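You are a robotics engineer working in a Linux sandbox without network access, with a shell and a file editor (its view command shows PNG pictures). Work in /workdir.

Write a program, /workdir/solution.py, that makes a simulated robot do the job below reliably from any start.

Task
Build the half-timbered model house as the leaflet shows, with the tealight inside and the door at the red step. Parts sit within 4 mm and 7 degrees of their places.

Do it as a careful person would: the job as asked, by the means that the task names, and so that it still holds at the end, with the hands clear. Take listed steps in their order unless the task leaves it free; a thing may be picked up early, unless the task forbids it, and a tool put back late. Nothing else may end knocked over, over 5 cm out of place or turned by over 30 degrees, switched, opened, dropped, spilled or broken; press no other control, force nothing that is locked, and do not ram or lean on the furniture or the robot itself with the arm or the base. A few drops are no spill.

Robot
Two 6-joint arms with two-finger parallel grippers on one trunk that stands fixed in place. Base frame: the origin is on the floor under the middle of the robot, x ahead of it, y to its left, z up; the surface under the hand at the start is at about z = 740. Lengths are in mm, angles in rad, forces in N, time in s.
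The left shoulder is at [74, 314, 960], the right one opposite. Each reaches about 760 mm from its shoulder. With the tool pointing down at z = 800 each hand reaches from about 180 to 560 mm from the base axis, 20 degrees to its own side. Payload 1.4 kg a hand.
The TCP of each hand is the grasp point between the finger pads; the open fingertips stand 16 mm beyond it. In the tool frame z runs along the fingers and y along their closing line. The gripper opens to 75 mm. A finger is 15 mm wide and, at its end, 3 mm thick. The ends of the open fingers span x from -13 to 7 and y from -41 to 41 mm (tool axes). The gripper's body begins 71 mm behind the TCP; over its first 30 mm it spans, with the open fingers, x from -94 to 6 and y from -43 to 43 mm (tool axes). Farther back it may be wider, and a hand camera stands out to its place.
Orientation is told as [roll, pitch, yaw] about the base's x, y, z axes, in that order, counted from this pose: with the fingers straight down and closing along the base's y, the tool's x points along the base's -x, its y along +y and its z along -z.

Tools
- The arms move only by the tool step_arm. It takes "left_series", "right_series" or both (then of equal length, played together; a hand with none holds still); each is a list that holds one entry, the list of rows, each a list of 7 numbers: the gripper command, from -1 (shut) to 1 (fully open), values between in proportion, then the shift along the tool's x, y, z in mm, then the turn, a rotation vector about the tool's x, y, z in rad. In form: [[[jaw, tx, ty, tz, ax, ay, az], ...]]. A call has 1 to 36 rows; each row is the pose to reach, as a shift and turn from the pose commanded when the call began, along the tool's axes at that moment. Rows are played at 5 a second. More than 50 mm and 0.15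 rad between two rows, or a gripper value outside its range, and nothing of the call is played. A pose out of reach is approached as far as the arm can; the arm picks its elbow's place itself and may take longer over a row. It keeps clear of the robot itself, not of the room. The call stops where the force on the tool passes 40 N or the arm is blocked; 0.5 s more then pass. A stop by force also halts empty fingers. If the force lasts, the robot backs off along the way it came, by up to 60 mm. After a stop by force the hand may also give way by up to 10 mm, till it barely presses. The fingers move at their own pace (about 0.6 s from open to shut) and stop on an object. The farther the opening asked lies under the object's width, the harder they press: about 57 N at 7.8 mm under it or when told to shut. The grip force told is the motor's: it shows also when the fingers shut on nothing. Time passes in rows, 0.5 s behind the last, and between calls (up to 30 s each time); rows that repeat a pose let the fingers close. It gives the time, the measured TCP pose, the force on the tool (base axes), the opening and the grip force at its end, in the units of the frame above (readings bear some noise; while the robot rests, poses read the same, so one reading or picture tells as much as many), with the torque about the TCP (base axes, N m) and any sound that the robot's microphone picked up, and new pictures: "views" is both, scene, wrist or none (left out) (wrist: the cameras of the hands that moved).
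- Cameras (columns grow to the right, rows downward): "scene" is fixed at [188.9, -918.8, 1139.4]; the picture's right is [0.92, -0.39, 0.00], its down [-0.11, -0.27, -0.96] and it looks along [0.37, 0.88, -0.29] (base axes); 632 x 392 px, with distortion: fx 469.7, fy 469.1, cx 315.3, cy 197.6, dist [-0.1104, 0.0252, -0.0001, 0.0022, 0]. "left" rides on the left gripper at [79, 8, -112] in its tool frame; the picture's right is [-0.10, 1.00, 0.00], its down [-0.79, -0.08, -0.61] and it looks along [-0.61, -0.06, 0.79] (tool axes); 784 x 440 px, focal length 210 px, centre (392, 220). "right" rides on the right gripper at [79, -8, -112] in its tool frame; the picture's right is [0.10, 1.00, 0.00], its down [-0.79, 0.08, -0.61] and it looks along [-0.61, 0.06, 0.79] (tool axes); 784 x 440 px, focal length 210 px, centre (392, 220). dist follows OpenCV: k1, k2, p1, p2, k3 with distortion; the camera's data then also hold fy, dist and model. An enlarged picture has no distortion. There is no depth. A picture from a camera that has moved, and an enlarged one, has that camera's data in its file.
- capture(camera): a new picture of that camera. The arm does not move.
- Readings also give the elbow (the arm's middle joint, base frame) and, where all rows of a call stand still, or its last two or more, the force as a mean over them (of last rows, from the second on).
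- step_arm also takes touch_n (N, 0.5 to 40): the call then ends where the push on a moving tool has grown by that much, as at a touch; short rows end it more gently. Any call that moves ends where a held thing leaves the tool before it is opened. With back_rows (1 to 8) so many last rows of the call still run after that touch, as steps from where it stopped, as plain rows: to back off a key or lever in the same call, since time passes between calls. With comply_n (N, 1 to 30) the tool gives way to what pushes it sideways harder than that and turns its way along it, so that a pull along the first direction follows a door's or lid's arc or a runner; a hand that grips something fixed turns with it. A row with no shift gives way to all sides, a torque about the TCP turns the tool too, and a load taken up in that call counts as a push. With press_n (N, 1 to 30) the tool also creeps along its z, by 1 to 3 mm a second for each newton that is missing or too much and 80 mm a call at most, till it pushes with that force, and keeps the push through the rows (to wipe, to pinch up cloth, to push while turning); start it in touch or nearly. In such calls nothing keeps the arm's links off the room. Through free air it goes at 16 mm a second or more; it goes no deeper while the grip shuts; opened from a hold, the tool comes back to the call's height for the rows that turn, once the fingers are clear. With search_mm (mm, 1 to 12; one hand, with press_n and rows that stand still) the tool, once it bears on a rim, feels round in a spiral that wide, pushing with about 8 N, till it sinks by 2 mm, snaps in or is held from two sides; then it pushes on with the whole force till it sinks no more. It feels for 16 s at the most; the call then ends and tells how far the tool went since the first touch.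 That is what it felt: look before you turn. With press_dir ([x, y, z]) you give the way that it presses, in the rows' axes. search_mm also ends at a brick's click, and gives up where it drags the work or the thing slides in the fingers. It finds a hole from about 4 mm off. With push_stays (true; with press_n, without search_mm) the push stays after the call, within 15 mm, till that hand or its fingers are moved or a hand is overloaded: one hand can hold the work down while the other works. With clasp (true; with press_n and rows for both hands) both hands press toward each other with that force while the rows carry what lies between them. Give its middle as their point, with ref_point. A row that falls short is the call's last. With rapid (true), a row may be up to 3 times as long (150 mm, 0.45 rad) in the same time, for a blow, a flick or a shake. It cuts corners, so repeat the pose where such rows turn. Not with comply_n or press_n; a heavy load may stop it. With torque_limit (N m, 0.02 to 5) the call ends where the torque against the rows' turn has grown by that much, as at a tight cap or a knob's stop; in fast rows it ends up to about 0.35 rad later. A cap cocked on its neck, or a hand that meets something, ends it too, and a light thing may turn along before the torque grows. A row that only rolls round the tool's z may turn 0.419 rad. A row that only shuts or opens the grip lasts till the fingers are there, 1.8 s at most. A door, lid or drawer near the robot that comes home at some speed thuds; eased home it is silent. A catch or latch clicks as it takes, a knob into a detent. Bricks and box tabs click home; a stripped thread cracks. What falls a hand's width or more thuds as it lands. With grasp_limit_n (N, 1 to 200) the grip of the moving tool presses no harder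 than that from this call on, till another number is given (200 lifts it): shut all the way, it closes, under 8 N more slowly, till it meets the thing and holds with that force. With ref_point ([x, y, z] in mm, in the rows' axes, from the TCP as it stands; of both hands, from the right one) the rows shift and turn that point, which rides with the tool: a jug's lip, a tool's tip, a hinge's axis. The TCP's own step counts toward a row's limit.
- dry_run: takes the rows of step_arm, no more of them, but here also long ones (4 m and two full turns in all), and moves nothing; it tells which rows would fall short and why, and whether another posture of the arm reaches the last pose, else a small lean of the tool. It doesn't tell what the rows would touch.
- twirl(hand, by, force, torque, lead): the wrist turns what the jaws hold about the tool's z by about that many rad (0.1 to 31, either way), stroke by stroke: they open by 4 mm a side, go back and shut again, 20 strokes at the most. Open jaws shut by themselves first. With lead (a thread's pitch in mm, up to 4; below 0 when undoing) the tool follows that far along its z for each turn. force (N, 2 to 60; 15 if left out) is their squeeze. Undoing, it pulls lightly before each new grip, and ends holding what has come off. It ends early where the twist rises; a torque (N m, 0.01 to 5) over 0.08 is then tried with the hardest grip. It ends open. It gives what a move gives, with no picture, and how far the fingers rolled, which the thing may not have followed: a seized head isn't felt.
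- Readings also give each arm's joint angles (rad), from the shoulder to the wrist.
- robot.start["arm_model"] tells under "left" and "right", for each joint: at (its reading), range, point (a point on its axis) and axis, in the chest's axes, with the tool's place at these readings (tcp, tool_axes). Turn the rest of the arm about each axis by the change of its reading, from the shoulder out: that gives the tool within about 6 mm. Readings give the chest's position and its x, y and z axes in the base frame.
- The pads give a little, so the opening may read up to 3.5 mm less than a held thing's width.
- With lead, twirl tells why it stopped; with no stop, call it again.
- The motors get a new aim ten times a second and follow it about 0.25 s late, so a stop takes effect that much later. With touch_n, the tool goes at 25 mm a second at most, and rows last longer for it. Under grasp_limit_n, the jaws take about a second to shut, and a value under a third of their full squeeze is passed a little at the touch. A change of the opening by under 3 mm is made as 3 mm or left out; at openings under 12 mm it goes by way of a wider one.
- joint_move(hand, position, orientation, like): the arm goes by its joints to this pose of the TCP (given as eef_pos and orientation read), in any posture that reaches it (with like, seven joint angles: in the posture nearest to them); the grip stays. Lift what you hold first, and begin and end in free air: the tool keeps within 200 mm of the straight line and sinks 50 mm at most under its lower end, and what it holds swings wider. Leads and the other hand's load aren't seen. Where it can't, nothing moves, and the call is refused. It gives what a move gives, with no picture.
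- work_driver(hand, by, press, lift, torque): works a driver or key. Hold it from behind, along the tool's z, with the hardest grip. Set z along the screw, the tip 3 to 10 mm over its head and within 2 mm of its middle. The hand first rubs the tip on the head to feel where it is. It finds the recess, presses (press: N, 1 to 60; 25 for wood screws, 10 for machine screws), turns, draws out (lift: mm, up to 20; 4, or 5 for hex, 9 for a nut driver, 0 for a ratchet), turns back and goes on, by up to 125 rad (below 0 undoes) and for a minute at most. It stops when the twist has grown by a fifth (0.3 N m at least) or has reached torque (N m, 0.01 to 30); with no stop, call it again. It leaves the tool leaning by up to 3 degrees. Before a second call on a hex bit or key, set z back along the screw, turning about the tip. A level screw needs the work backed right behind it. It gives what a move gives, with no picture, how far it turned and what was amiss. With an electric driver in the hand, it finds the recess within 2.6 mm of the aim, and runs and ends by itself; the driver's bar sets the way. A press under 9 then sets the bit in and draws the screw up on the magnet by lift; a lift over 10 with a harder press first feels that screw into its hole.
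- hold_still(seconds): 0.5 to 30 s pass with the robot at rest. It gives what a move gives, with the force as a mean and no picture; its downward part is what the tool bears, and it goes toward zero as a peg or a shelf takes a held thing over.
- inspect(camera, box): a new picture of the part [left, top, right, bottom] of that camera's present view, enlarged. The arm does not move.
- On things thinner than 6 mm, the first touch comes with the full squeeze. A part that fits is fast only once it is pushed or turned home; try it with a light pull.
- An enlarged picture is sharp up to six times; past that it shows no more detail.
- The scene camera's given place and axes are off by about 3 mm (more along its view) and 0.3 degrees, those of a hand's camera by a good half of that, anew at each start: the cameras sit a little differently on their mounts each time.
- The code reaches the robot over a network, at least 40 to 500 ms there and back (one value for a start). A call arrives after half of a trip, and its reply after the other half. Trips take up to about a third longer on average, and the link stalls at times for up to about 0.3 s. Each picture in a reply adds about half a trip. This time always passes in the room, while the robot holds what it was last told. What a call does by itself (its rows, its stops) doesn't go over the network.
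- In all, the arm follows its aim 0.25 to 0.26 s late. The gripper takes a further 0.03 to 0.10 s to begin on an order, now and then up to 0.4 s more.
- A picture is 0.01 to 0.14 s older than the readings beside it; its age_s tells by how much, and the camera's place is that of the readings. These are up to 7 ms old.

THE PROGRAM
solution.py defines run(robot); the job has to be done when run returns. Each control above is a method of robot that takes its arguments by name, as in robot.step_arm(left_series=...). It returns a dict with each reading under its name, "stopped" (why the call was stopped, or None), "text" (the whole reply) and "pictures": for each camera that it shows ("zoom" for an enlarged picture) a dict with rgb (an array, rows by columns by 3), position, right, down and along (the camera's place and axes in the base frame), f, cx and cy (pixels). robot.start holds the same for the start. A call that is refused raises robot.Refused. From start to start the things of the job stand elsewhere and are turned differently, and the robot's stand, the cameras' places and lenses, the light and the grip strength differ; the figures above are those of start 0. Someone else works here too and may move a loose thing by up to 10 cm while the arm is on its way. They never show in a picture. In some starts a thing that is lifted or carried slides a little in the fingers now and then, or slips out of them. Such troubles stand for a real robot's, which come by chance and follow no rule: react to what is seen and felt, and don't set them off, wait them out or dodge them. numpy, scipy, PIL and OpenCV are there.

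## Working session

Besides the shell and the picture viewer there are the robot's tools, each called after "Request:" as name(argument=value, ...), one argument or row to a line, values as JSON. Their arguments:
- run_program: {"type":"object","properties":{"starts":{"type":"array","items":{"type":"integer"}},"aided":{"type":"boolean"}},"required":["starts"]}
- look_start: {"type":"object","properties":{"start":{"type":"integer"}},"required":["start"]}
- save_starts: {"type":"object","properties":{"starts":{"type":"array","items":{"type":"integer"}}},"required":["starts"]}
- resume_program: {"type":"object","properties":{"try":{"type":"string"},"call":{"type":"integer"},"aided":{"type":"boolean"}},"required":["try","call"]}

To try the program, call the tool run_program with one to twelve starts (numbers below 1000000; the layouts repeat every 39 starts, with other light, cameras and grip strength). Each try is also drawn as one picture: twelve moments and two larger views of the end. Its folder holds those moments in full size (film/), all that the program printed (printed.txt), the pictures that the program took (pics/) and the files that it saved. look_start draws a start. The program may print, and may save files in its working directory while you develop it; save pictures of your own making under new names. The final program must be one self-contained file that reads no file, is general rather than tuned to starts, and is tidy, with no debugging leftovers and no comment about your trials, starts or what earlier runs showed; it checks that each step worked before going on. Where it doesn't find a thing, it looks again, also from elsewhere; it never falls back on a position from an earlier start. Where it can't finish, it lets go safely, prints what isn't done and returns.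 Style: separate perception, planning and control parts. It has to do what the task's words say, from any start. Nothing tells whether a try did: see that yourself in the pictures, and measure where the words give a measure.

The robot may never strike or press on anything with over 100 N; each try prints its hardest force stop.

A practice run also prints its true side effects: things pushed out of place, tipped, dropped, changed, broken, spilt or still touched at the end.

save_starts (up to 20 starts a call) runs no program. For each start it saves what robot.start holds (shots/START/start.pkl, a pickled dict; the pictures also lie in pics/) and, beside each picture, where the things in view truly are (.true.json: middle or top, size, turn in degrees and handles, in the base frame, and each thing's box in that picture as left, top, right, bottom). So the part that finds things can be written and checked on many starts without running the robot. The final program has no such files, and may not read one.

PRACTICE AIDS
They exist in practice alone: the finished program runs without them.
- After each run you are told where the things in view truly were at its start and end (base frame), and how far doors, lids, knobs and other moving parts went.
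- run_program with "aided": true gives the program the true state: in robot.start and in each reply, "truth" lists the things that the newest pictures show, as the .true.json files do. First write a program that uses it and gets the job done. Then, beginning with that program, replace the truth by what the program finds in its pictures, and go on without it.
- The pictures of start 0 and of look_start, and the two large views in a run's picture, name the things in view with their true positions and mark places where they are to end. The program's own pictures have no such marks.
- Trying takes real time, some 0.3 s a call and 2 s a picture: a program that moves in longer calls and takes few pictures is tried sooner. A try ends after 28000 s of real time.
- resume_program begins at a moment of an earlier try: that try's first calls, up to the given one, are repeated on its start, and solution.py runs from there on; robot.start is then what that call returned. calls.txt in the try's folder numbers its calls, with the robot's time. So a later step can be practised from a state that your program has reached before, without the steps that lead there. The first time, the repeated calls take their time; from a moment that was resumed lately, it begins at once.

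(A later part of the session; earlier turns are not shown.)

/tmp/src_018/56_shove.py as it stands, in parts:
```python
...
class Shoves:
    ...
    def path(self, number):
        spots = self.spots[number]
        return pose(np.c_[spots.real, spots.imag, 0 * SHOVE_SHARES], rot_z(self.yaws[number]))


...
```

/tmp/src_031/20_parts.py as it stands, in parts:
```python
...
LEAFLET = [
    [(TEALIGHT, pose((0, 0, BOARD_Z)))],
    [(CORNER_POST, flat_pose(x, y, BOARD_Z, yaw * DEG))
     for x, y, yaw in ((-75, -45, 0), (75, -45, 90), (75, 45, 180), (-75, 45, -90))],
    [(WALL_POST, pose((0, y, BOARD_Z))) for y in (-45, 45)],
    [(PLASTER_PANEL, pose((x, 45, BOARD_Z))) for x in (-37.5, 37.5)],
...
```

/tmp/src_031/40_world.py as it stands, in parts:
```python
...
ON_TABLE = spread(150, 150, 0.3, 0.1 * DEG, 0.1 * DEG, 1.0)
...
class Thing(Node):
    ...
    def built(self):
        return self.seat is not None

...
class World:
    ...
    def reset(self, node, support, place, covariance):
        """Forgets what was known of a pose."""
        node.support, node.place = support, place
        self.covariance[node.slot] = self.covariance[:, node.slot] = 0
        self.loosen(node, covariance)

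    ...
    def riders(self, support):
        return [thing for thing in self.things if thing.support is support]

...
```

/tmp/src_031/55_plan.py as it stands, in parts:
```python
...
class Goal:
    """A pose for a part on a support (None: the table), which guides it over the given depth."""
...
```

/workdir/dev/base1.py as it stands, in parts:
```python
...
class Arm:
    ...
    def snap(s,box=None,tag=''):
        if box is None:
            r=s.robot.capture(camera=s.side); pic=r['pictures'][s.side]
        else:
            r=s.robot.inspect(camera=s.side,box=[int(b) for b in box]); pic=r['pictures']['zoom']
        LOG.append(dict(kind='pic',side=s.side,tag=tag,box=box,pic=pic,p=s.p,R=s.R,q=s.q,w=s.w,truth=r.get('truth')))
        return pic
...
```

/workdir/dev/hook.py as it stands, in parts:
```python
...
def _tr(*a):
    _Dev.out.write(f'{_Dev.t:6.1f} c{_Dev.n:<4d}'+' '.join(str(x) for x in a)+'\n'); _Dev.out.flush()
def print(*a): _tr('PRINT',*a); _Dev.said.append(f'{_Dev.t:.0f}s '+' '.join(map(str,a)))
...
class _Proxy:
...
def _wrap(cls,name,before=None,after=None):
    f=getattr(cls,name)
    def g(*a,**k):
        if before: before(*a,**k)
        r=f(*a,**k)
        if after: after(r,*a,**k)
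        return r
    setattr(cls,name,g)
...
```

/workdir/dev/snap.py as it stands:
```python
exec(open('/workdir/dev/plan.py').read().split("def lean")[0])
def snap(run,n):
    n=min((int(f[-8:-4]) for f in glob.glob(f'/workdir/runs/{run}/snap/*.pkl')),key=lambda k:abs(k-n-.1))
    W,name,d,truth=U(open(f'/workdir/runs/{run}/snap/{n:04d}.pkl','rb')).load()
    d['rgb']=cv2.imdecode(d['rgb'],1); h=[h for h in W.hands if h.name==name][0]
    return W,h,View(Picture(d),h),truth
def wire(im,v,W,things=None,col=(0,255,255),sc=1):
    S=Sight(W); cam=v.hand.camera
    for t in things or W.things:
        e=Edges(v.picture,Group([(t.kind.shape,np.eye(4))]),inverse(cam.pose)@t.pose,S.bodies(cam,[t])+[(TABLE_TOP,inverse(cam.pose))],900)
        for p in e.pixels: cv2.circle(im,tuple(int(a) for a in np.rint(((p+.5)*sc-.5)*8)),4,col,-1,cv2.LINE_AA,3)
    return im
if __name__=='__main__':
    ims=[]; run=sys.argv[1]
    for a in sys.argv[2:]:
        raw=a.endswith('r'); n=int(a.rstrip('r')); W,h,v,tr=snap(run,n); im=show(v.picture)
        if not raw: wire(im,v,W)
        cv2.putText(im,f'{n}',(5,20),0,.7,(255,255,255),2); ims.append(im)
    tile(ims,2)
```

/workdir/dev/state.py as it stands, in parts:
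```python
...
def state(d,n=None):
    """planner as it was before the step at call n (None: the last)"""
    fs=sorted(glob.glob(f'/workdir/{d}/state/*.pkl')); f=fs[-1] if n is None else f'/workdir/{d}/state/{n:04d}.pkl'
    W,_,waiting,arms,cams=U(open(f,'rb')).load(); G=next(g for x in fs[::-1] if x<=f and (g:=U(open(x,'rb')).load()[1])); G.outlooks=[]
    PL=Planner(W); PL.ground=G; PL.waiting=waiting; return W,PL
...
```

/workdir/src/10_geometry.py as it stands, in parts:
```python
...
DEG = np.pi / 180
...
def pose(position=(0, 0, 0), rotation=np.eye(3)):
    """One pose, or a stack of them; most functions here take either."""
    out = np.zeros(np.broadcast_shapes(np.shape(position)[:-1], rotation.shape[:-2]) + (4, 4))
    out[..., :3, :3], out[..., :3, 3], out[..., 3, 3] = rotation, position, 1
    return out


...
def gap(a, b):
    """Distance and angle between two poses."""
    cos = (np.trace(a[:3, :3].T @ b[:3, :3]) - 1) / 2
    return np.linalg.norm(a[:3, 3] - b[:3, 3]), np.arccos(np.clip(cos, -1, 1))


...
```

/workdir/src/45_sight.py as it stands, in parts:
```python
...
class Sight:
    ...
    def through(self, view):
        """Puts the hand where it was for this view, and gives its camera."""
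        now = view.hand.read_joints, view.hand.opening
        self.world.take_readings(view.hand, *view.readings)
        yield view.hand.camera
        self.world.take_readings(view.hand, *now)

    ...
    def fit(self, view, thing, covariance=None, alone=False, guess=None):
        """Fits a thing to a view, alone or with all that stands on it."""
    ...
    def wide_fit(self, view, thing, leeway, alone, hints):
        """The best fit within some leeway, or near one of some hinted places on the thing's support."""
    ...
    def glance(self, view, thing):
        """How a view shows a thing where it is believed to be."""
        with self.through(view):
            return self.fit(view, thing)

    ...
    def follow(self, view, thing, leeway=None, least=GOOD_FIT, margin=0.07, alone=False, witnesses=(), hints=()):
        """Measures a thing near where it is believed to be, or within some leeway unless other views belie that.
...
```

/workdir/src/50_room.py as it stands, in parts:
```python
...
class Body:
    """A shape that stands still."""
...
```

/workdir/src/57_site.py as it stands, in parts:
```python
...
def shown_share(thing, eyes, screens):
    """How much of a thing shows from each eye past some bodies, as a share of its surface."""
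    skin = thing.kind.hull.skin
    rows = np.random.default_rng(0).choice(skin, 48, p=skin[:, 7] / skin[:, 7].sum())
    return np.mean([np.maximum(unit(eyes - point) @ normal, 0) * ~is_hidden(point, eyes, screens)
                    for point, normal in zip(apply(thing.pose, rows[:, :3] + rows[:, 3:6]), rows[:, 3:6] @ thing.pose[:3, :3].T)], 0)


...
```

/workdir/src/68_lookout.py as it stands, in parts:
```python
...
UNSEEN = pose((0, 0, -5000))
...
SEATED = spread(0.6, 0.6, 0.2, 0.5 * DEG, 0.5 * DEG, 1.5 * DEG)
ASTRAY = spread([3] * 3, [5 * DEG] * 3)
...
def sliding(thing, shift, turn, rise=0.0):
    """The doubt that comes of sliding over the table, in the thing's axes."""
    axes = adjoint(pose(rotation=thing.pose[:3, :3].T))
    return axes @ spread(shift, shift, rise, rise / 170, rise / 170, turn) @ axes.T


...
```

```bash
cd /workdir && cat > dev/force.py <<'E'
Sight.is_doubtful=lambda s,v,t:True
_wrap(Lookout,'shows_again',after=lambda r,l,t,g:_tr('AGAIN',t.kind.name,r))
E
(nice python3 dev/mock.py 5 force.py g9m3=drop g20m3=drop > /tmp/mock5.txt 2>&1 &)
cat > /tmp/t2.py <<'E'
import os; os.environ['OPENBLAS_NUM_THREADS']='1'
exec(open('/workdir/dev/state.py').read())
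import collections,time
rng=np.random.default_rng(0); res=collections.defaultdict(list); t0=time.time()
runs=[os.path.basename(d) for d in sorted(glob.glob('/workdir/runs/027_*'))]+[f'029_start{n}' for n in (208,214,220,222,223,224,225,229,231)]
for r in runs:
    fs=sorted(glob.glob(f'/workdir/runs/{r}/snap/*.pkl'))
    for f in fs[20::9]:
        W,h,v,_=snap(r,int(f[-8:-4])); S=Sight(W); built=[t for t in W.things if t.built]
        if not built: continue
        if S.follow(v,W.things[0],sliding(W.things[0],8,5*DEG)) is not True: continue
        order=[(k,p) for st in LEAFLET for k,p in st]
        built.sort(key=lambda t:[i for i,(k,p) in enumerate(order) if k is t.kind][0])
        for t in built[-2:]:
            screens=[Body(e.kind.hull,e.pose) for e in W.riders(W.things[0])+[W.things[0]] if e is not t]
            sh=shown_share(t,h.camera.pose[None,:3,3],screens)[0]; fit=S.glance(v,t)
            res[t.kind.name].append((sh,fit.count,fit.quality,r,int(f[-8:-4])))
for k,a in res.items():
    A=np.array([x[:3] for x in a]); m=(A[:,1]>=90); g=m&(A[:,0]>.25)
    print(f'{k:14s} n{m.sum():3d} doubtful {np.mean(A[m,2]<.5):.2f} | face-on n{g.sum():3d} pct',np.percentile(A[g,2],[0,10,50]).round(2) if g.any() else '',[(x[3][-3:],x[4],round(x[2],2)) for x,gg in zip(a,g) if gg and x[2]<.52][:5])
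print(time.time()-t0)
E
timeout 560 python3 /tmp/t2.py 2>&1 | tail -30
```

```text
tealight       n 22 doubtful 0.00 | face-on n 15 pct [0.77 0.8  0.83] []
corner post    n 99 doubtful 0.00 | face-on n 31 pct [0.68 0.73 0.79] []
wall post      n 88 doubtful 0.00 | face-on n 13 pct [0.69 0.74 0.81] []
plaster panel  n110 doubtful 0.00 | face-on n 42 pct [0.87 0.88 0.94] []
brick panel    n 86 doubtful 0.00 | face-on n 21 pct [0.67 0.69 0.77] []
window panel   n 28 doubtful 0.00 | face-on n  5 pct [0.78 0.84 0.94] []
door panel     n 20 doubtful 0.05 | face-on n  4 pct [0.8  0.81 0.88] []
timber frame   n 33 doubtful 0.00 | face-on n  5 pct [0.71 0.72 0.74] []
gable          n 83 doubtful 0.00 | face-on n 33 pct [0.68 0.73 0.8 ] []
ridge beam     n 28 doubtful 0.00 | face-on n  1 pct [0.66 0.66 0.66] []
roof half      n 35 doubtful 0.00 | face-on n 20 pct [0.7  0.71 0.77] []
294.8745629787445
```

```bash
cd /workdir && cat /tmp/mock5.txt; grep -c . mock/5/trace.txt; grep "AGAIN\|PRINT\|SEARCH\|FOUND" mock/5/trace.txt | cut -c1-110; cat > /tmp/t3.py <<'E'
import os; os.environ['OPENBLAS_NUM_THREADS']='1'
exec(open('/workdir/dev/state.py').read())
import collections,time
res=collections.defaultdict(list); t0=time.time()
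runs=[os.path.basename(d) for d in sorted(glob.glob('/workdir/runs/027_*'))]+[f'029_start{n}' for n in (208,214,220,222,223,224,225,229,231)]
order=[(k,p) for st in LEAFLET for k,p in st]
for r in runs:
    fs=sorted(glob.glob(f'/workdir/runs/{r}/snap/*.pkl'))
    for f in fs[20::7]:
        W,h,v,_=snap(r,int(f[-8:-4])); S=Sight(W); pl=W.things[0]
        filled=[(t.kind,t.seat.place) for t in W.things if t.built]
        opens=[(k,p) for k,p in order if not any(o is k and gap(p,q)[0]<1 for o,q in filled)]
        if not opens or not filled: continue
        k,p=opens[min(1,len(opens)-1)] if opens[0][0].depth>20 or 'post' in opens[0][0].name else opens[0]
        ts=[t for t in W.things if t.kind is k and not t.built and t.support not in W.hands]
        if not ts: continue
        t=ts[0]; goal=Goal(pl,p,k.depth,True)
        screens=[Body(e.kind.hull,e.pose) for e in W.riders(pl)+[pl] if e is not t]
        W.reset(t,pl,p,SEATED); sh=shown_share(t,h.camera.pose[None,:3,3],screens)[0]
        if sh<.25: continue
        W.reset(t,None,UNSEEN,ON_TABLE)
        if S.follow(v,pl,sliding(pl,8,5*DEG)) is not True: continue
        W.reset(t,pl,p,SEATED); a=S.glance(v,t)
        with S.through(v): b=S.wide_fit(v,t,ASTRAY,False,[])
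        if a.count>=30: res[k.name].append((sh,a.count,a.quality,b.quality,r,int(f[-8:-4])))
for k,a in res.items():
    A=np.array([x[:4] for x in a])
    print(f'{k:14s} n{len(A):3d} narrow',np.percentile(A[:,2],[50,90,100]).round(2),'wide',np.percentile(A[:,3],[50,90,100]).round(2),[(x[4][-3:],x[5],x[1],round(max(x[2:4]),2)) for x in a if max(x[2:4])>.5][:5])
print(time.time()-t0)
E
timeout 500 python3 /tmp/t3.py 2>&1 | tail -30
```

```text
built 8 t 889 pics 166 cpu 192 it was. | 799s plaster panel isn't where it was. | 818s plaster panel isn't where it was. | 844s plaster panel isn't where it was. | 873s plaster panel isn't where it was. | 889s Not built in: plaster panel, brick panel, brick panel, window panel, door panel, timber frame, gable, gable, ridge beam, roof half, roof half, chimney.
truly on plinth: 8
1119
 252.8 c148 AGAIN tealight True
 291.2 c171 AGAIN corner post True
 337.6 c196 AGAIN corner post True
 379.8 c221 AGAIN corner post True
 427.2 c249 AGAIN corner post True
 471.8 c275 AGAIN wall post True
 513.8 c299 AGAIN wall post True
 572.4 c333 AGAIN plaster panel True
 595.0 c346 PRINT Setback: the left arm stopped: the held thing left the tool.
 595.0 c346 SEARCH plaster panel (363,81,888 y13)
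 601.2 c352 FOUND plaster panel (370,127,743 y-167) up [0.0 1.0 0.0]
 649.4 c378 PRINT Setback: the plaster panel isn't where it was.
 649.4 c378 SEARCH plaster panel (264,135,740 y-17)
 662.7 c386 FOUND plaster panel (263,135,740 y163) up [-0.0 0.0 1.0]
 682.5 c398 PRINT Setback: the plaster panel isn't where it was.
 682.5 c398 SEARCH plaster panel (264,135,740 y163)
 697.8 c407 FOUND plaster panel (263,136,740 y-17) up [0.0 -0.0 1.0]
 713.4 c416 PRINT Setback: the plaster panel isn't where it was.
 713.4 c416 SEARCH plaster panel (263,136,740 y-17)
 720.4 c422 FOUND plaster panel (264,136,740 y163) up [-0.0 0.0 1.0]
 738.6 c433 PRINT Setback: the plaster panel isn't where it was.
 738.6 c433 SEARCH plaster panel (264,135,740 y163)
 751.9 c441 FOUND plaster panel (264,136,740 y163) up [-0.0 0.0 1.0]
 771.9 c453 PRINT Setback: the plaster panel isn't where it was.
 771.9 c453 SEARCH plaster panel (264,136,740 y163)
 786.6 c462 FOUND plaster panel (264,136,740 y-17) up [0.0 -0.0 1.0]
 798.6 c470 PRINT Setback: the plaster panel isn't where it was.
 798.6 c470 SEARCH plaster panel (264,136,740 y-17)
 806.2 c476 FOUND plaster panel (264,136,740 y163) up [-0.0 0.0 1.0]
 817.8 c484 PRINT Setback: the plaster panel isn't where it was.
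 817.8 c484 SEARCH plaster panel (264,136,740 y163)
 825.0 c490 FOUND plaster panel (264,136,740 y-17) up [0.0 -0.0 1.0]
 844.1 c500 PRINT Setback: the plaster panel isn't where it was.
 844.1 c500 SEARCH plaster panel (264,136,740 y-17)
 855.1 c507 FOUND plaster panel (264,136,740 y-17) up [0.0 -0.0 1.0]
 872.7 c518 PRINT Setback: the plaster panel isn't where it was.
 872.7 c518 SEARCH plaster panel (263,136,740 y-17)
 885.8 c526 FOUND plaster panel (264,136,740 y163) up [-0.0 0.0 1.0]
 889.2 c527 PRINT Not built in: plaster panel, brick panel, brick panel, window panel, door panel, timber fram
corner post    n 15 narrow [0.12 0.44 0.87] wide [0.16 0.44 0.87] [('206', 147, 322, 0.87), ('214', 153, 236, 0.61)]
wall post      n 14 narrow [0.12 0.18 0.23] wide [0.17 0.23 0.25] []
plaster panel  n 12 narrow [0.17 0.82 0.92] wide [0.23 0.83 0.91] [('218', 386, 447, 0.92), ('220', 264, 486, 0.89)]
window panel   n 22 narrow [0.17 0.31 0.37] wide [0.25 0.4  0.42] []
door panel     n 15 narrow [0.2  0.32 0.34] wide [0.32 0.49 0.56] [('195', 386, 151, 0.56), ('222', 437, 91, 0.54)]
gable          n 18 narrow [0.19 0.84 0.89] wide [0.21 0.89 0.93] [('195', 509, 741, 0.82), ('211', 577, 624, 0.82), ('212', 562, 699, 0.88), ('216', 437, 120, 0.93), ('208', 515, 716, 0.89)]
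timber frame   n  8 narrow [0.31 0.35 0.36] wide [0.33 0.39 0.41] []
ridge beam     n  3 narrow [0.61 0.72 0.75] wide [0.67 0.75 0.77] [('196', 606, 327, 0.77), ('220', 604, 341, 0.6), ('225', 555, 337, 0.67)]
roof half      n  9 narrow [0.22 0.42 0.75] wide [0.42 0.79 0.93] [('197', 684, 316, 0.93), ('224', 627, 681, 0.75)]
chimney        n  3 narrow [0.79 0.89 0.91] wide [0.79 0.89 0.91] [('197', 777, 171, 0.79), ('201', 717, 144, 0.71), ('202', 675, 186, 0.91)]
brick panel    n  9 narrow [0.12 0.15 0.21] wide [0.15 0.19 0.23] []
129.2338263988495
```

```bash
cd /workdir && awk '$1>600 && $1<720' mock/5/trace.txt | cut -c1-170 | grep -v "  fit .*q0.[0-3].*wide" | head -150
```

```text
 601.2 c351   travel left 2 [353 130 865] w 0.0
 601.2 c352   view left zoom 2.4
 601.2 c352     fit plaster panel q0.97 n650 [0.1 0.1 -0.1][0.0 -0.0 -0.1]  
 601.2 c352     fit plaster panel q0.97 n649 [0.1 0.1 -0.1][0.0 -0.0 -0.1] wide 
 601.2 c352 FOUND plaster panel (370,127,743 y-167) up [0.0 1.0 0.0]
 601.2 c352 TAKE plaster panel left (370,127,743 y-167) cost 4.2 lean 45 slack 0 grip [0.0 8.5 44.0] cpu 145
 605.8 c353   travel left 3 [353 196 778] w 75.0
 605.8 c354   view left zoom 4.6
 605.8 c354     fit plaster panel q0.96 n703 [-0.4 0.1 -0.1][0.1 -0.0 -0.1]  
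 605.8 c354     fit plaster panel q0.96 n702 [-0.4 0.1 -0.1][0.1 -0.0 -0.1] wide 
 608.0 c355   glide miss [0.0 0.0 -0.2] w 75.0
 608.0 c356   view left zoom 4.3
 608.0 c356     fit plaster panel q0.96 n661 [-0.1 -0.0 -0.1][0.0 -0.0 -0.0]  
 608.0 c356     fit plaster panel q0.96 n660 [-0.1 -0.0 -0.1][0.0 -0.0 -0.0] wide 
 610.8 c357   settle miss [0.0 0.5 0.1] [0.0 -0.0 0.1] sag [0.0 -0.0 0.3]
 612.0 c358   jaw 0 -> 60.3 grip None
 613.8 c359   glide miss [-0.0 -0.3 0.1] w 60.3
 613.8 c359 SET plaster panel (263,135,740 y-17) cost 0.4 lean 45 REST
 620.8 c361   travel left 3 [267 149 804] w 60.3
 620.8 c362   view left zoom 5.2
 620.8 c362     fit plaster panel q0.95 n665 [-0.0 -0.0 -0.1][0.0 0.1 0.1]  
 620.8 c362     fit plaster panel q0.95 n666 [-0.0 -0.0 -0.1][0.0 0.1 0.1] wide 
 620.8 c362   work [0.2 0.1 14.8][0.1 -0.1 -0.0] seat [0.0 0.0] sd [1.41 1.08 1.01 0.27 0.32 0.30]
 623.8 c363   settle miss [-0.1 0.2 -0.2] [0.1 -0.1 -0.1] sag [0.0 -0.0 0.3]
 628.6 c366   jaw 75 -> 75.0 grip None
 630.4 c367   glide miss [-0.1 -0.1 0.0] w 75.0
 630.4 c367 DONE plaster panel [1.4 -2.0 0.0][0.0 0.0 0.2]
 630.4 c367 TAKE plaster panel right (264,133,740 y-17) cost 0.7 lean 20 slack 0 grip [0.0 0.0 62.0] cpu 146
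 635.0 c368   travel left 2 [312 312 1019] w 75.0
 639.0 c369   travel right 3 [261 134 852] w 30.0
 639.5 c371   view right zoom 2.6
 639.5 c371     fit plaster panel q0.79 n683 [-0.0 -0.4 0.0][-0.9 -0.2 -0.0]  
 639.5 c371     fit plaster panel q0.79 n677 [-0.0 -0.4 0.1][-0.9 -0.3 -0.0] wide 
 641.9 c372   glide miss [-0.1 -0.6 -0.1] w 30.0
 642.4 c374   view right zoom 2.4
 642.4 c374     fit plaster panel q0.81 n629 [-0.4 -0.9 0.7][-0.3 -0.1 -0.0]  
 642.4 c374     fit plaster panel q0.81 n629 [-0.4 -0.9 0.7][-0.3 -0.1 -0.0] wide 
 645.2 c375   settle miss [0.1 -0.6 0.2] [-0.1 0.0 0.0] sag [-0.0 -0.0 0.3]
 646.4 c376   jaw 0 -> 0 grip None
 647.6 c377   jaw 30 -> 30.0 grip None
 649.4 c378   glide miss [-0.1 -0.2 0.4] w 30.0
 649.4 c378 PRINT Setback: the plaster panel isn't where it was.
 649.4 c378 SEARCH plaster panel (264,135,740 y-17)
 649.4 c379   view left zoom 2.2
 650.3 c381   view right zoom 1.4
 650.3 c381     fit plaster panel q0.80 n304 [1.5 2.4 -0.4][0.4 -0.0 -6.0] wide 
 650.3 c381     fit plaster panel q0.93 n166 [0.8 2.7 0.6][0.5 -0.1 0.2]  
 654.7 c382   travel right 3 [336 -283 984] w 75.0
 658.9 c383   travel left 2 [341 117 907] w 75.0
 658.9 c384   view left zoom 2.7
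 658.9 c384     fit plaster panel q0.97 n571 [-1.1 3.0 0.6][0.7 0.3 0.2]  
 658.9 c384     fit plaster panel q0.97 n570 [-1.1 3.0 0.6][0.7 0.3 0.2] wide 
 662.7 c385   travel left 2 [271 170 905] w 75.0
 662.7 c386   view left zoom 2.6
 662.7 c386     fit plaster panel q0.95 n574 [-0.1 0.9 0.1][0.3 0.1 0.1]  
 662.7 c386     fit plaster panel q0.95 n576 [-0.1 0.9 0.1][0.3 0.1 0.1] wide 
 662.7 c386 FOUND plaster panel (263,135,740 y163) up [-0.0 0.0 1.0]
 662.7 c386 TAKE plaster panel right (263,135,740 y163) cost 1.0 lean 20 slack 0 grip [0.0 0.0 62.0] cpu 150
 665.7 c387   travel left 2 [313 312 1019] w 75.0
 672.1 c389   travel right 3 [266 135 852] w 30.0
 672.6 c391   view right zoom 2.6
 672.6 c391     fit plaster panel q0.82 n621 [-1.7 2.1 0.1][0.6 0.2 0.0]  
 672.6 c391     fit plaster panel q0.82 n621 [-1.7 2.1 0.1][0.6 0.2 0.0] wide 
 675.0 c392   glide miss [-0.2 -0.3 -0.2] w 30.0
 675.5 c394   view right zoom 2.4
 675.5 c394     fit plaster panel q0.81 n620 [-0.6 0.7 0.6][0.2 0.1 -0.1]  
 675.5 c394     fit plaster panel q0.81 n618 [-0.6 0.7 0.6][0.2 0.1 -0.1] wide 
 678.3 c395   settle miss [0.0 -0.2 0.1] [-0.0 -0.0 0.0] sag [-0.0 0.0 0.3]
 679.5 c396   jaw 0 -> 0 grip None
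 680.7 c397   jaw 30 -> 30.0 grip None
 682.5 c398   glide miss [-0.0 -0.3 -0.4] w 30.0
 682.5 c398 PRINT Setback: the plaster panel isn't where it was.
 682.5 c398 SEARCH plaster panel (264,135,740 y163)
 682.5 c399   view left zoom 2.2
 683.4 c401   view right zoom 1.4
 683.4 c401     fit plaster panel q0.83 n295 [-2.2 3.2 -1.0][-0.4 0.1 -7.5] wide 
 683.4 c401     fit plaster panel q0.93 n155 [0.2 -2.7 0.6][-0.5 -0.1 -0.1]  
 690.2 c403   travel right 3 [336 -283 986] w 75.0
 693.4 c404   travel left 2 [384 148 889] w 75.0
 693.4 c405   view left zoom 2.2
 693.4 c405     fit plaster panel q0.97 n614 [1.4 -2.9 0.4][-0.7 -0.3 -0.0]  
 693.4 c405     fit plaster panel q0.97 n614 [1.4 -2.9 0.5][-0.7 -0.3 -0.0] wide 
 697.8 c406   travel left 3 [300 20 917] w 75.0
 697.8 c407   view left zoom 2.5
 697.8 c407     fit plaster panel q0.92 n393 [1.2 -0.8 0.6][-0.3 -0.2 -0.0]  
 697.8 c407     fit plaster panel q0.93 n395 [1.4 -0.9 0.9][-0.3 -0.2 -0.0] wide 
 697.8 c407 FOUND plaster panel (263,136,740 y-17) up [0.0 -0.0 1.0]
 697.8 c407 TAKE plaster panel left (263,136,740 y-17) cost 0.9 lean 0 slack 0 grip [-15.0 0.0 69.0] cpu 154
 704.2 c409   travel left 3 [250 140 853] w 30.0
 704.2 c410   view left zoom 3.3
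 704.2 c410     fit plaster panel q0.82 n643 [0.9 -2.8 0.4][-0.5 -0.1 -0.1]  
 704.2 c410     fit plaster panel q0.82 n643 [0.9 -2.8 0.3][-0.5 -0.1 -0.1] wide 
 706.4 c411   glide miss [-0.1 -0.3 -0.1] w 30.0
 706.4 c412   view left zoom 2.9
 706.4 c412     fit plaster panel q0.81 n627 [0.5 -0.7 -0.1][-0.2 -0.1 0.0]  
 706.4 c412     fit plaster panel q0.81 n628 [0.5 -0.7 -0.1][-0.2 -0.1 -0.0] wide 
 709.2 c413   settle miss [0.4 -0.4 0.2] [-0.1 -0.1 0.0] sag [-0.0 -0.0 0.3]
 710.4 c414   jaw 0 -> 0 grip None
 711.6 c415   jaw 30 -> 30.0 grip None
 713.4 c416   glide miss [-0.3 -0.3 -0.0] w 30.0
 713.4 c416 PRINT Setback: the plaster panel isn't where it was.
 713.4 c416 SEARCH plaster panel (263,136,740 y-17)
 713.4 c417   view left zoom 1.6
 713.4 c418   view right zoom 3.7
 713.4 c418     fit plaster panel q0.80 n308 [0.8 -0.5 0.1][0.2 0.1 4.5] wide 
 713.4 c418     fit plaster panel q0.96 n213 [-1.0 1.9 -0.5][0.5 0.3 0.2]  
 717.0 c419   travel left 2 [362 176 916] w 30.0
 717.0 c420   view left zoom 2.5
 717.0 c420     fit plaster panel q0.96 n677 [-0.0 0.7 -0.1][0.4 0.1 0.1]  
 717.0 c420     fit plaster panel q0.96 n678 [-0.0 0.7 -0.1][0.4 0.1 0.1] wide 
```

```bash
cd /workdir && grep -n -i "panel" src/20_parts.py | cut -c1-220; (nice python3 dev/mock.py 5 force.py g21m3=drop > /tmp/mock5.txt 2>&1 &)
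```

```text
122:def panel_kind(name, half, ground, prints):
205:PLASTER_PANEL = panel_kind("plaster panel", 30.9, PLASTER,
207:BRICK_PANEL = panel_kind("brick panel", 38.45, BRICK, braces(36))
208:DOOR_PANEL = panel_kind("door panel", 30.9, PLASTER,
210:WINDOW_PANEL = panel_kind("window panel", 30.9, PLASTER,
214:PANEL_RACK = Kind("panel rack", [block(-100, 100, -61, 61, 0, 16.7, WOOD)])
216:BOARD_TOPS = {POST_RACK: 16.7, PANEL_RACK: 16.7, PLINTH: BOARD_Z}
224:    PANEL_RACK: [(kind, pose((x, y, 4))) for kind, x, y in (
225:        (DOOR_PANEL, -54, -46), (WINDOW_PANEL, 54, -46), (PLASTER_PANEL, -54, 0),
226:        (PLASTER_PANEL, 54, 0), (BRICK_PANEL, -54, 46), (BRICK_PANEL, 54, 46))],
243:PEG_TOPS = (103.0, 91.0)  # a panel passes these on its way down to the grooves
245:# Farther aside than this, a roof's runner rides on a gable, and a panel wedges the posts apart.
246:SIDE_PLAY = {ROOF: 2.7} | {kind: 3.4 for kind, _ in RACKED[PANEL_RACK]}
254:    [(PLASTER_PANEL, pose((x, 45, BOARD_Z))) for x in (-37.5, 37.5)],
255:    [(BRICK_PANEL, flat_pose(x, 0, BOARD_Z, 90 * DEG)) for x in (-75, 75)],
256:    [(WINDOW_PANEL, pose((37.5, -45, BOARD_Z))), (DOOR_PANEL, pose((-37.5, -45, BOARD_Z)))],
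```

```bash
cd /workdir && ls runs/031_start236; grep -n -i "force\|stop" runs/031_start236/calls.txt | head; cat runs/031_start236/printed.txt; cat dev/tidy.py
```

```text
calls.txt
film
film.png
pics
printed.txt
solution.py
Setback: the right arm can't reach that far.
Setback: the left arm stopped: stopped in row 9 (left hand): the force on the tool passed its limit at 40 N (the readings are from after the stop); the commanded pose is now the measured one.
The house is built.
"""world and views rebuilt from the pictures of a run without logs"""
exec(open('/workdir/dev/state.py').read())
import json
def picture(run,k):
    fs=sorted(glob.glob(f'/workdir/runs/{run}/pics/*_zoom.png'),key=lambda f:int(f.split('/')[-1].split('_')[0]))
    d=json.load(open(fs[k][:-3]+'json')); d['rgb']=cv2.imread(fs[k])[...,::-1]; return Picture(d)
def rebuild(run,ks,nbuilt,openings=None):
    """ks: {hand name: picture numbers}; nbuilt parts stand in their seats"""
    W=World(); hs={n:W.add_hand(n) for n in('left','right')}
    cams=U(open(sorted(glob.glob('/workdir/runs/029_start207/state/*.pkl'))[3],'rb')).load()[4]
    for n,h in hs.items():
        h.camera=W.add_camera(h,cams[n][0],spread([2]*3,[.2*DEG]*3)); W.take_readings(h,np.array([-.8,0,1.4,1.4,1.57,0]),75)
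        View(picture(run,int(n=='right')),h)
    P0=W.add_thing(PLINTH,None,UNSEEN,ON_TABLE); goals=[(k,Goal(P0,p,k.depth,True)) for st in LEAFLET for k,p in st]
    for i in (range(nbuilt) if isinstance(nbuilt,int) else nbuilt):
        k,g=goals[i]; t=W.add_thing(k,P0,g.place,SEATED); t.seat=g
    V={}
    for n,kk in ks.items():
        for k in kk:
            p=picture(run,k); W.take_readings(hs[n],joints_for(p.told@inverse(cams[n][0]),hs[n].side),(openings or {}).get(k,75)); V[k]=View(p,hs[n])
    return W,Sight(W),V,goals
def place_plinth(W,S,V,x,y,yaw):
    W.reset(W.things[0],None,flat_pose(x,y,TABLE_Z,yaw*DEG),spread(10,10,.3,.1*DEG,.1*DEG,4*DEG))
    for _ in range(2):
        for k,v in V.items():
            r=S.follow(v,W.things[0])
            with S.through(v): f=S.fit(v,W.things[0])
            print('plinth',k,r,'q%.2f'%f.quality,f.count,fp(W.things[0].pose))
def overlay(W,S,views,things=None):
    ims=[]
    for v in views:
        with S.through(v): ims.append(wire(show(v.picture),v,W,things))
    tile(ims,2)
def hunt(W,S,v):
    P0=W.things[0]; T=[Template(group_of(P0,W.riders(P0)),PLINTH.lying(np.eye(3),TABLE_Z),2*np.pi)]
    W.reset(P0,None,UNSEEN,ON_TABLE); best=(0,)
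    for sc,pl,_,_ in sorted(S.candidates(v,P0,T,in_work_area,[]),key=lambda e:-e[0])[:4]:
        for tn in (0,np.pi):
            W.reset(P0,None,pl@pose(rotation=rot_z(tn)),spread(10,10,.3,.1*DEG,.1*DEG,6*DEG))
            with S.through(v): f=S.fit(v,P0); print('%.2f %.2f'%(sc,f.quality),fp(P0.pose)); best=max(best,(f.quality,P0.pose),key=lambda e:e[0])
    return (*best[1][:2,3],yaw_of(best[1])/DEG)
```

```bash
cd /workdir && sed -n 120,135p src/20_parts.py | cut -c1-200; sed -n 203,212p src/20_parts.py; head -5 runs/031_start236/calls.txt | cut -c1-200; wc -l runs/031_start236/calls.txt; grep -n -v "step_arm *$" runs/031_start236/calls.txt | grep -i "joint_move\|stopp" | cut -c1-200 | head; cat dev/pics.py; cat src/60_control.py | sed -n 60,183p
```

```text
def panel_kind(name, half, ground, prints):
    solids = [block(-half, half, -2.98, 2.98, 0, 77, WOOD), block(0.02 - half, half - 0.02, -3, 3, 0.02, 76.98, ground)]
    solids += [prism(outline, -3.01 - 0.01 * k, 3.01 + 0.01 * k, colour, 1)
               for k, (outline, colour) in enumerate(prints)]
    holds = [((x, 0, z), np.pi / 2, 6, abs(x) / 40 + cost) for x in (0, -8, 8, -15, 15)
             for z, cost in ((62, 0.0), (69, 0.4))]
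    holds += [((0, y, z), 0, 2 * half, MAKESHIFT) for y in (-8.5, 8.5) for z in (44, 64) if 2 * half < 65]
    return Kind(name, solids, [block(-half, half, -3, 3, 0, 77, ground)], 2, holds, 78.0, falls=[rot_x(np.pi / 2)])


def braces(half):
    return [(bar((-half * side, 2.5), (half * side, 74.5), 6.8), TIMBER) for side in (-1, 1)]


GABLE, RIDGE, ROOF, CHIMNEY = gable_kind(), ridge_kind(), roof_kind(), chimney_kind()
CORNER_POST, WALL_POST = post_kind("corner post", 25, True), post_kind("wall post", 13, False)
PLASTER_PANEL = panel_kind("plaster panel", 30.9, PLASTER,
                           braces(28.5) + [(rectangle(-30.85, 30.85, 35.4, 41.6), TIMBER)])
BRICK_PANEL = panel_kind("brick panel", 38.45, BRICK, braces(36))
DOOR_PANEL = panel_kind("door panel", 30.9, PLASTER,
                        [(rectangle(-21, 21, 0.1, 66.7), TIMBER), (rectangle(-18, 18, 0.1, 63.4), GREEN)])
WINDOW_PANEL = panel_kind("window panel", 30.9, PLASTER,
                          [(rectangle(-24.7, 24.7, 25.5, 64), BLUE), (rectangle(-12.5, 12.5, 28.5, 61.5), YELLOW),
                           (rectangle(-30.85, 30.85, 20.5, 25.5), TIMBER)])
1 0.8 s joint_move
2 3.0 s step_arm
3 3.1 s inspect
4 3.9 s joint_move
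5 6.3 s step_arm
708 runs/031_start236/calls.txt
1:1 0.8 s joint_move
4:4 3.9 s joint_move
26:26 47.7 s joint_move
45:45 79.0 s joint_move
583:583 1017.9 s joint_move
"""dev/pics.py RUN_startN: lists pictures with calls and times; with picture numbers: tiles them -> v/m.png"""
import cv2,glob,sys,json,numpy as np
d=f'/workdir/runs/{sys.argv[1]}'
fs=sorted(glob.glob(d+'/pics/*_zoom.png'),key=lambda f:int(f.split('/')[-1].split('_')[0]))
ins=[l.split() for l in open(d+'/calls.txt') if 'inspect' in l]
if len(sys.argv)==2 or sys.argv[2]=='-l':
    a,b=map(int,sys.argv[3:5]) if len(sys.argv)>3 else (0,9999)
    print(len(fs),len(ins))
    for k,(f,l) in enumerate(zip(fs,ins)):
        if a<=k<=b: j=json.load(open(f[:-3]+'json')); print(k,f.split('/')[-1],'c'+l[0],l[1],np.round(j['position']),'z%.1f'%(j['f']/210))
    sys.exit()
ks=[k for a in sys.argv[2:] for k in (range(int(a.split('-')[0]),int(a.split('-')[1])+1) if '-' in a else [int(a)])]
cols=2 if len(ks)<=6 else 3 if len(ks)<=12 else 4; w=1568//cols; h=w*440//784; ims=[]
for k in ks:
    im=cv2.resize(cv2.imread(fs[k]),(w,h),interpolation=cv2.INTER_AREA); im=(255*(im/255.)**0.7).astype(np.uint8)
    if abs(json.load(open(fs[k][:-3]+'json'))['down'][2])>0 and json.load(open(fs[k][:-3]+'json'))['down'][2]>0: im=np.ascontiguousarray(im[::-1,::-1])
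    cv2.putText(im,f'{k} c{ins[k][0]} {float(ins[k][1]):.0f}s',(5,18),0,.55,(0,255,255),2); ims.append(im)
while len(ims)%cols: ims.append(0*ims[0])
cv2.imwrite('/workdir/v/m.png',np.vstack([np.hstack(ims[k:k+cols]) for k in range(0,len(ims),cols)]))
        self.jaw, self.support = FULL_OPENING, 0.4 * UP  # the force that makes up for the arm's sag
        self.take_in(robot.start)

    def take_in(self, reply):
        name = self.hand.name
        self.posture = reply[name + "_joint angles"]
        self.world.take_readings(self.hand, joints_for(read_pose(reply, name), self.hand.side), reply[name + "_width"])

    def take_command(self):
        """Makes the present pose the commanded one, from which all rows count."""
        self.command = forward(self.hand.read_joints, self.hand.side)
        angles = Rotation.from_matrix(self.command[:3, :3] @ FINGERS_DOWN).as_euler("xyz")
        with contextlib.suppress(self.robot.Refused):
            self.take_in(self.robot.joint_move(hand=self.hand.name, position=self.command[:3, 3].tolist(),
                                               orientation=angles.tolist(), like=self.posture))
            self.command_known = True

    def send(self, tools, jaws, **options):
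        """Has the tool go through poses as they are read, in as few calls as the limits allow."""
        while tools:
            series, last = [], self.command
            while tools and len(series) < MOST_ROWS and gap(self.command, last)[1] < 2.4:
                share = 1 / max(1.0, *np.divide(gap(last, tools[0]), (49.0, 0.147)))
                self.jaw = jaws[0] if share < 1 else jaws.pop(0)
                last = blend(last, tools[0], share) if share < 1 else tools.pop(0)
                series.append([float(2 * self.jaw / FULL_OPENING - 1), *pose_twist(inverse(self.command) @ last).tolist()])
            try:
                reply = self.robot.step_arm(**{self.hand.name + "_series": [series]}, **options)
            except self.robot.Refused as refusal:
                raise Trouble(f"a move of the {self.hand.name} arm was refused: {refusal}") from None
            self.command = last
            self.take_in(reply)
            self.resting = self.hand.joints[1] < STRETCHED and np.linalg.norm(reply[self.hand.name + "_force"]) < 4
            if reply["stopped"] or "out of reach" in reply["text"]:
                self.command, self.command_known = read_pose(reply, self.hand.name), False
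                raise Trouble(f"the {self.hand.name} arm stopped: {reply['stopped'] or 'out of reach'}")

    def come_to_rest(self):
        """Waits till the arm has stopped swinging, since a picture is older than its readings."""
        for _ in range(6):
            if not self.resting:
                before = self.hand.pose
                self.take_in(self.robot.hold_still(seconds=0.5))
                self.resting = gap(before, self.hand.pose)[0] < 1.0

    def play(self, rows, jaws=None):
        if not self.command_known:
            self.take_command()
        side, force = self.hand.side, self.support + UP * sum(thing.kind.weight for thing in self.world.riders(self.hand))
        rows = np.array([row + push_lead(row, side, force) for row in rows])
        rows[:, 2] = np.maximum(rows[:, 2], STRAIGHT_ELBOW)
        self.send(list(forward(rows, side)), [self.jaw] * len(rows) if jaws is None else jaws)

    def rows_for(self, tools):
        rows = self.hand.reading_for(joints_for(tools, self.hand.side))
        if joint_room(rows).min() < -0.05:
            raise Trouble(f"the {self.hand.name} arm can't reach that far")
        return rows

    def travel(self, corners, opening=None):
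        """Follows a path of true joint angles through free air."""
        path = np.vstack([np.linspace(a, b, 40) for a, b in zip(corners, corners[1:])])
        rows = paced(self.hand.reading_for(path), self.hand.side, 1.0)
        rows = np.vstack([against_friction(self.hand.read_joints, rows), rows[-1]])
        half = len(rows) // 2
        self.play(rows, [self.jaw] * half + [self.jaw if opening is None else opening] * (len(rows) - half))

    def straight_rows(self, tools, pace):
        rows, at = [], self.hand.pose
        for tool in tools:
            path = self.rows_for(np.array([blend(at, tool, share) for share in np.linspace(0, 1, 12)]))
            rows.append(against_friction(path[0], paced(path, self.hand.side, pace)))
            at = tool
        return np.vstack(rows), path[-1]

    def glide(self, *tools, pace=0.35):
        """Moves the tool along straight lines."""
        rows, end = self.straight_rows(tools, pace)
        self.play(np.vstack([rows, rows[-1], end]))

    def settle(self, tool, point=(0, 0, 0), within=1.0, pace=0.35, tries=3):
        """Brings a point on the tool to rest at its place, shaking the joints free of their friction."""
        rows, end = self.straight_rows([tool], pace)
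        for attempt in range(tries):
            lead_in = rows if attempt == 0 and gap(self.hand.pose, tool)[0] > 6 else np.zeros((0, 6))
            self.play(np.vstack([lead_in, end + DYING_SHAKE]))
            miss = apply(tool, point) - apply(self.hand.pose, point)
            self.support = np.clip(self.support + 0.05 * miss.clip(-3, 3), -2, 2)
            if np.linalg.norm(miss) < within:
                break

    def press(self, tools, forces, point=(0, 0, 0)):
        """Goes through poses and pushes, one for each row, with shaking joints."""
        rows = self.rows_for(np.array(tools)) + [push_lead(self.hand.joints, self.hand.side, force, point) for force in forces]
        self.play(np.vstack([rows + 1.3 * SHAKE * (-1.0) ** np.arange(len(rows))[:, None], rows[-1]]))

    def push(self, tools, tip, force, down):
        """Pushes a load along a path with a point of the tool, and fits the force to how far that lags."""
        self.press([blend(self.hand.pose, tools[0], share) for share in (0.3, 0.6, 0.9, 1, 1)],
                   np.outer([0, 0.2, 0.5, 0.8, 1], -down * UP), tip)
        applied = 0.0
        for before, tool in zip(tools, tools[1:]):
            way = unit((tool - before)[:3, 3] * (1, 1, 0))
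            shares = np.linspace(0, 1, 4 + int(abs(force - applied) / 2))[1:]
            self.press([blend(before, tool, share) for share in shares],
                       np.outer(applied + shares * (force - applied), way) - down * UP, tip)
            lag = (apply(tool, tip) - apply(self.hand.pose, tip)) @ way
            applied, force = force, np.clip(force + 0.08 * np.clip(lag, -15, 15), 0, HARDEST_PUSH)

    def drag(self, tools, tip):
        """Presses a point of the tool on a thing and draws it along a path, briskly so that the point doesn't creep."""
        self.press([blend(self.hand.pose, tools[0], share) for share in (0.3, 0.6, 0.9, 1, 1, 1)],
                   np.outer([0, 0.2, 0.4, 0.6, 0.8, 1], -DRAG_PRESS * UP), tip)
        first, *path = self.rows_for(tools[::2])
        force = DRAG_PRESS * (0.5 * unit((tools[-1] - tools[0])[:3, 3] * (1, 1, 0)) - UP)
        rows = against_friction(first, np.array(path)) + [push_lead(row, self.hand.side, force, tip) for row in path]
        self.play(np.vstack([rows, rows[-1]]))

    def relax(self):
        self.play([self.hand.read_joints] * 2)

    def set_jaw(self, opening, **options):
        """Opens or shuts the fingers while the arm stays as it is."""
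        self.send([self.command] * 2, [opening] * 2, **options)
```

```bash
cd /workdir && sed -n 560,600p runs/031_start236/calls.txt | tr '\n' ';'; python3 dev/pics.py 031_start236 -l 0 999 | awk '{c=substr($3,2)+0; if(c>545&&c<605)print}'
```

```text
560 978.6 s step_arm;561 978.6 s inspect;562 979.8 s inspect;563 984.1 s step_arm;564 984.2 s inspect;565 985.2 s inspect;566 989.5 s step_arm;567 991.5 s step_arm;568 993.5 s step_arm;569 994.5 s step_arm;570 995.6 s step_arm;571 997.4 s step_arm;572 997.5 s inspect;573 997.5 s inspect;574 1005.2 s step_arm;575 1009.1 s step_arm;576 1010.2 s hold_still;577 1010.2 s inspect;578 1012.2 s step_arm;579 1013.3 s hold_still;580 1014.3 s hold_still;581 1014.4 s inspect;582 1017.1 s step_arm;583 1017.9 s joint_move;584 1019.6 s step_arm;585 1023.6 s step_arm;586 1024.6 s hold_still;587 1025.7 s hold_still;588 1025.7 s inspect;589 1027.7 s step_arm;590 1028.7 s hold_still;591 1028.8 s inspect;592 1031.7 s step_arm;593 1033.5 s step_arm;594 1035.1 s step_arm;595 1038.9 s step_arm;596 1039.0 s inspect;597 1040.0 s inspect;598 1044.5 s step_arm;599 1044.6 s inspect;600 1045.8 s inspect;184 598_zoom.png c546 949.5 [ 642. -393.  817.] z1.6
185 601_zoom.png c549 952.8 [ 640. -394.  770.] z1.7
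186 608_zoom.png c555 967.0 [300.  -2. 916.] z1.0
187 609_zoom.png c556 968.0 [ 167.  415. 1056.] z2.8
188 611_zoom.png c558 973.2 [299.   2. 899.] z1.2
189 612_zoom.png c559 974.3 [ 167.  414. 1056.] z3.1
190 614_zoom.png c561 978.6 [299.   4. 892.] z1.2
191 615_zoom.png c562 979.8 [ 167.  414. 1056.] z3.1
192 617_zoom.png c564 984.2 [298.   4. 891.] z1.2
193 618_zoom.png c565 985.2 [ 167.  414. 1056.] z3.1
194 625_zoom.png c572 997.5 [298.   2. 936.] z1.0
195 626_zoom.png c573 997.5 [ 166.  414. 1056.] z3.1
196 630_zoom.png c577 1010.2 [620. 190. 808.] z2.1
197 634_zoom.png c581 1014.4 [630. 187. 786.] z1.9
198 642_zoom.png c588 1025.7 [602. 164. 811.] z2.1
199 645_zoom.png c591 1028.8 [594. 164. 793.] z1.9
200 650_zoom.png c596 1039.0 [243. 122. 998.] z1.1
201 651_zoom.png c597 1040.0 [ 304. -417. 1007.] z2.4
202 653_zoom.png c599 1044.6 [243. 126. 973.] z1.7
203 654_zoom.png c600 1045.8 [ 304. -417. 1007.] z2.6
204 656_zoom.png c602 1049.9 [248. 125. 966.] z1.7
205 657_zoom.png c603 1051.2 [ 304. -417. 1007.] z2.6
```

```bash
cd /workdir && python3 dev/pics.py 031_start236 196-201
```

```text
(no output)
```

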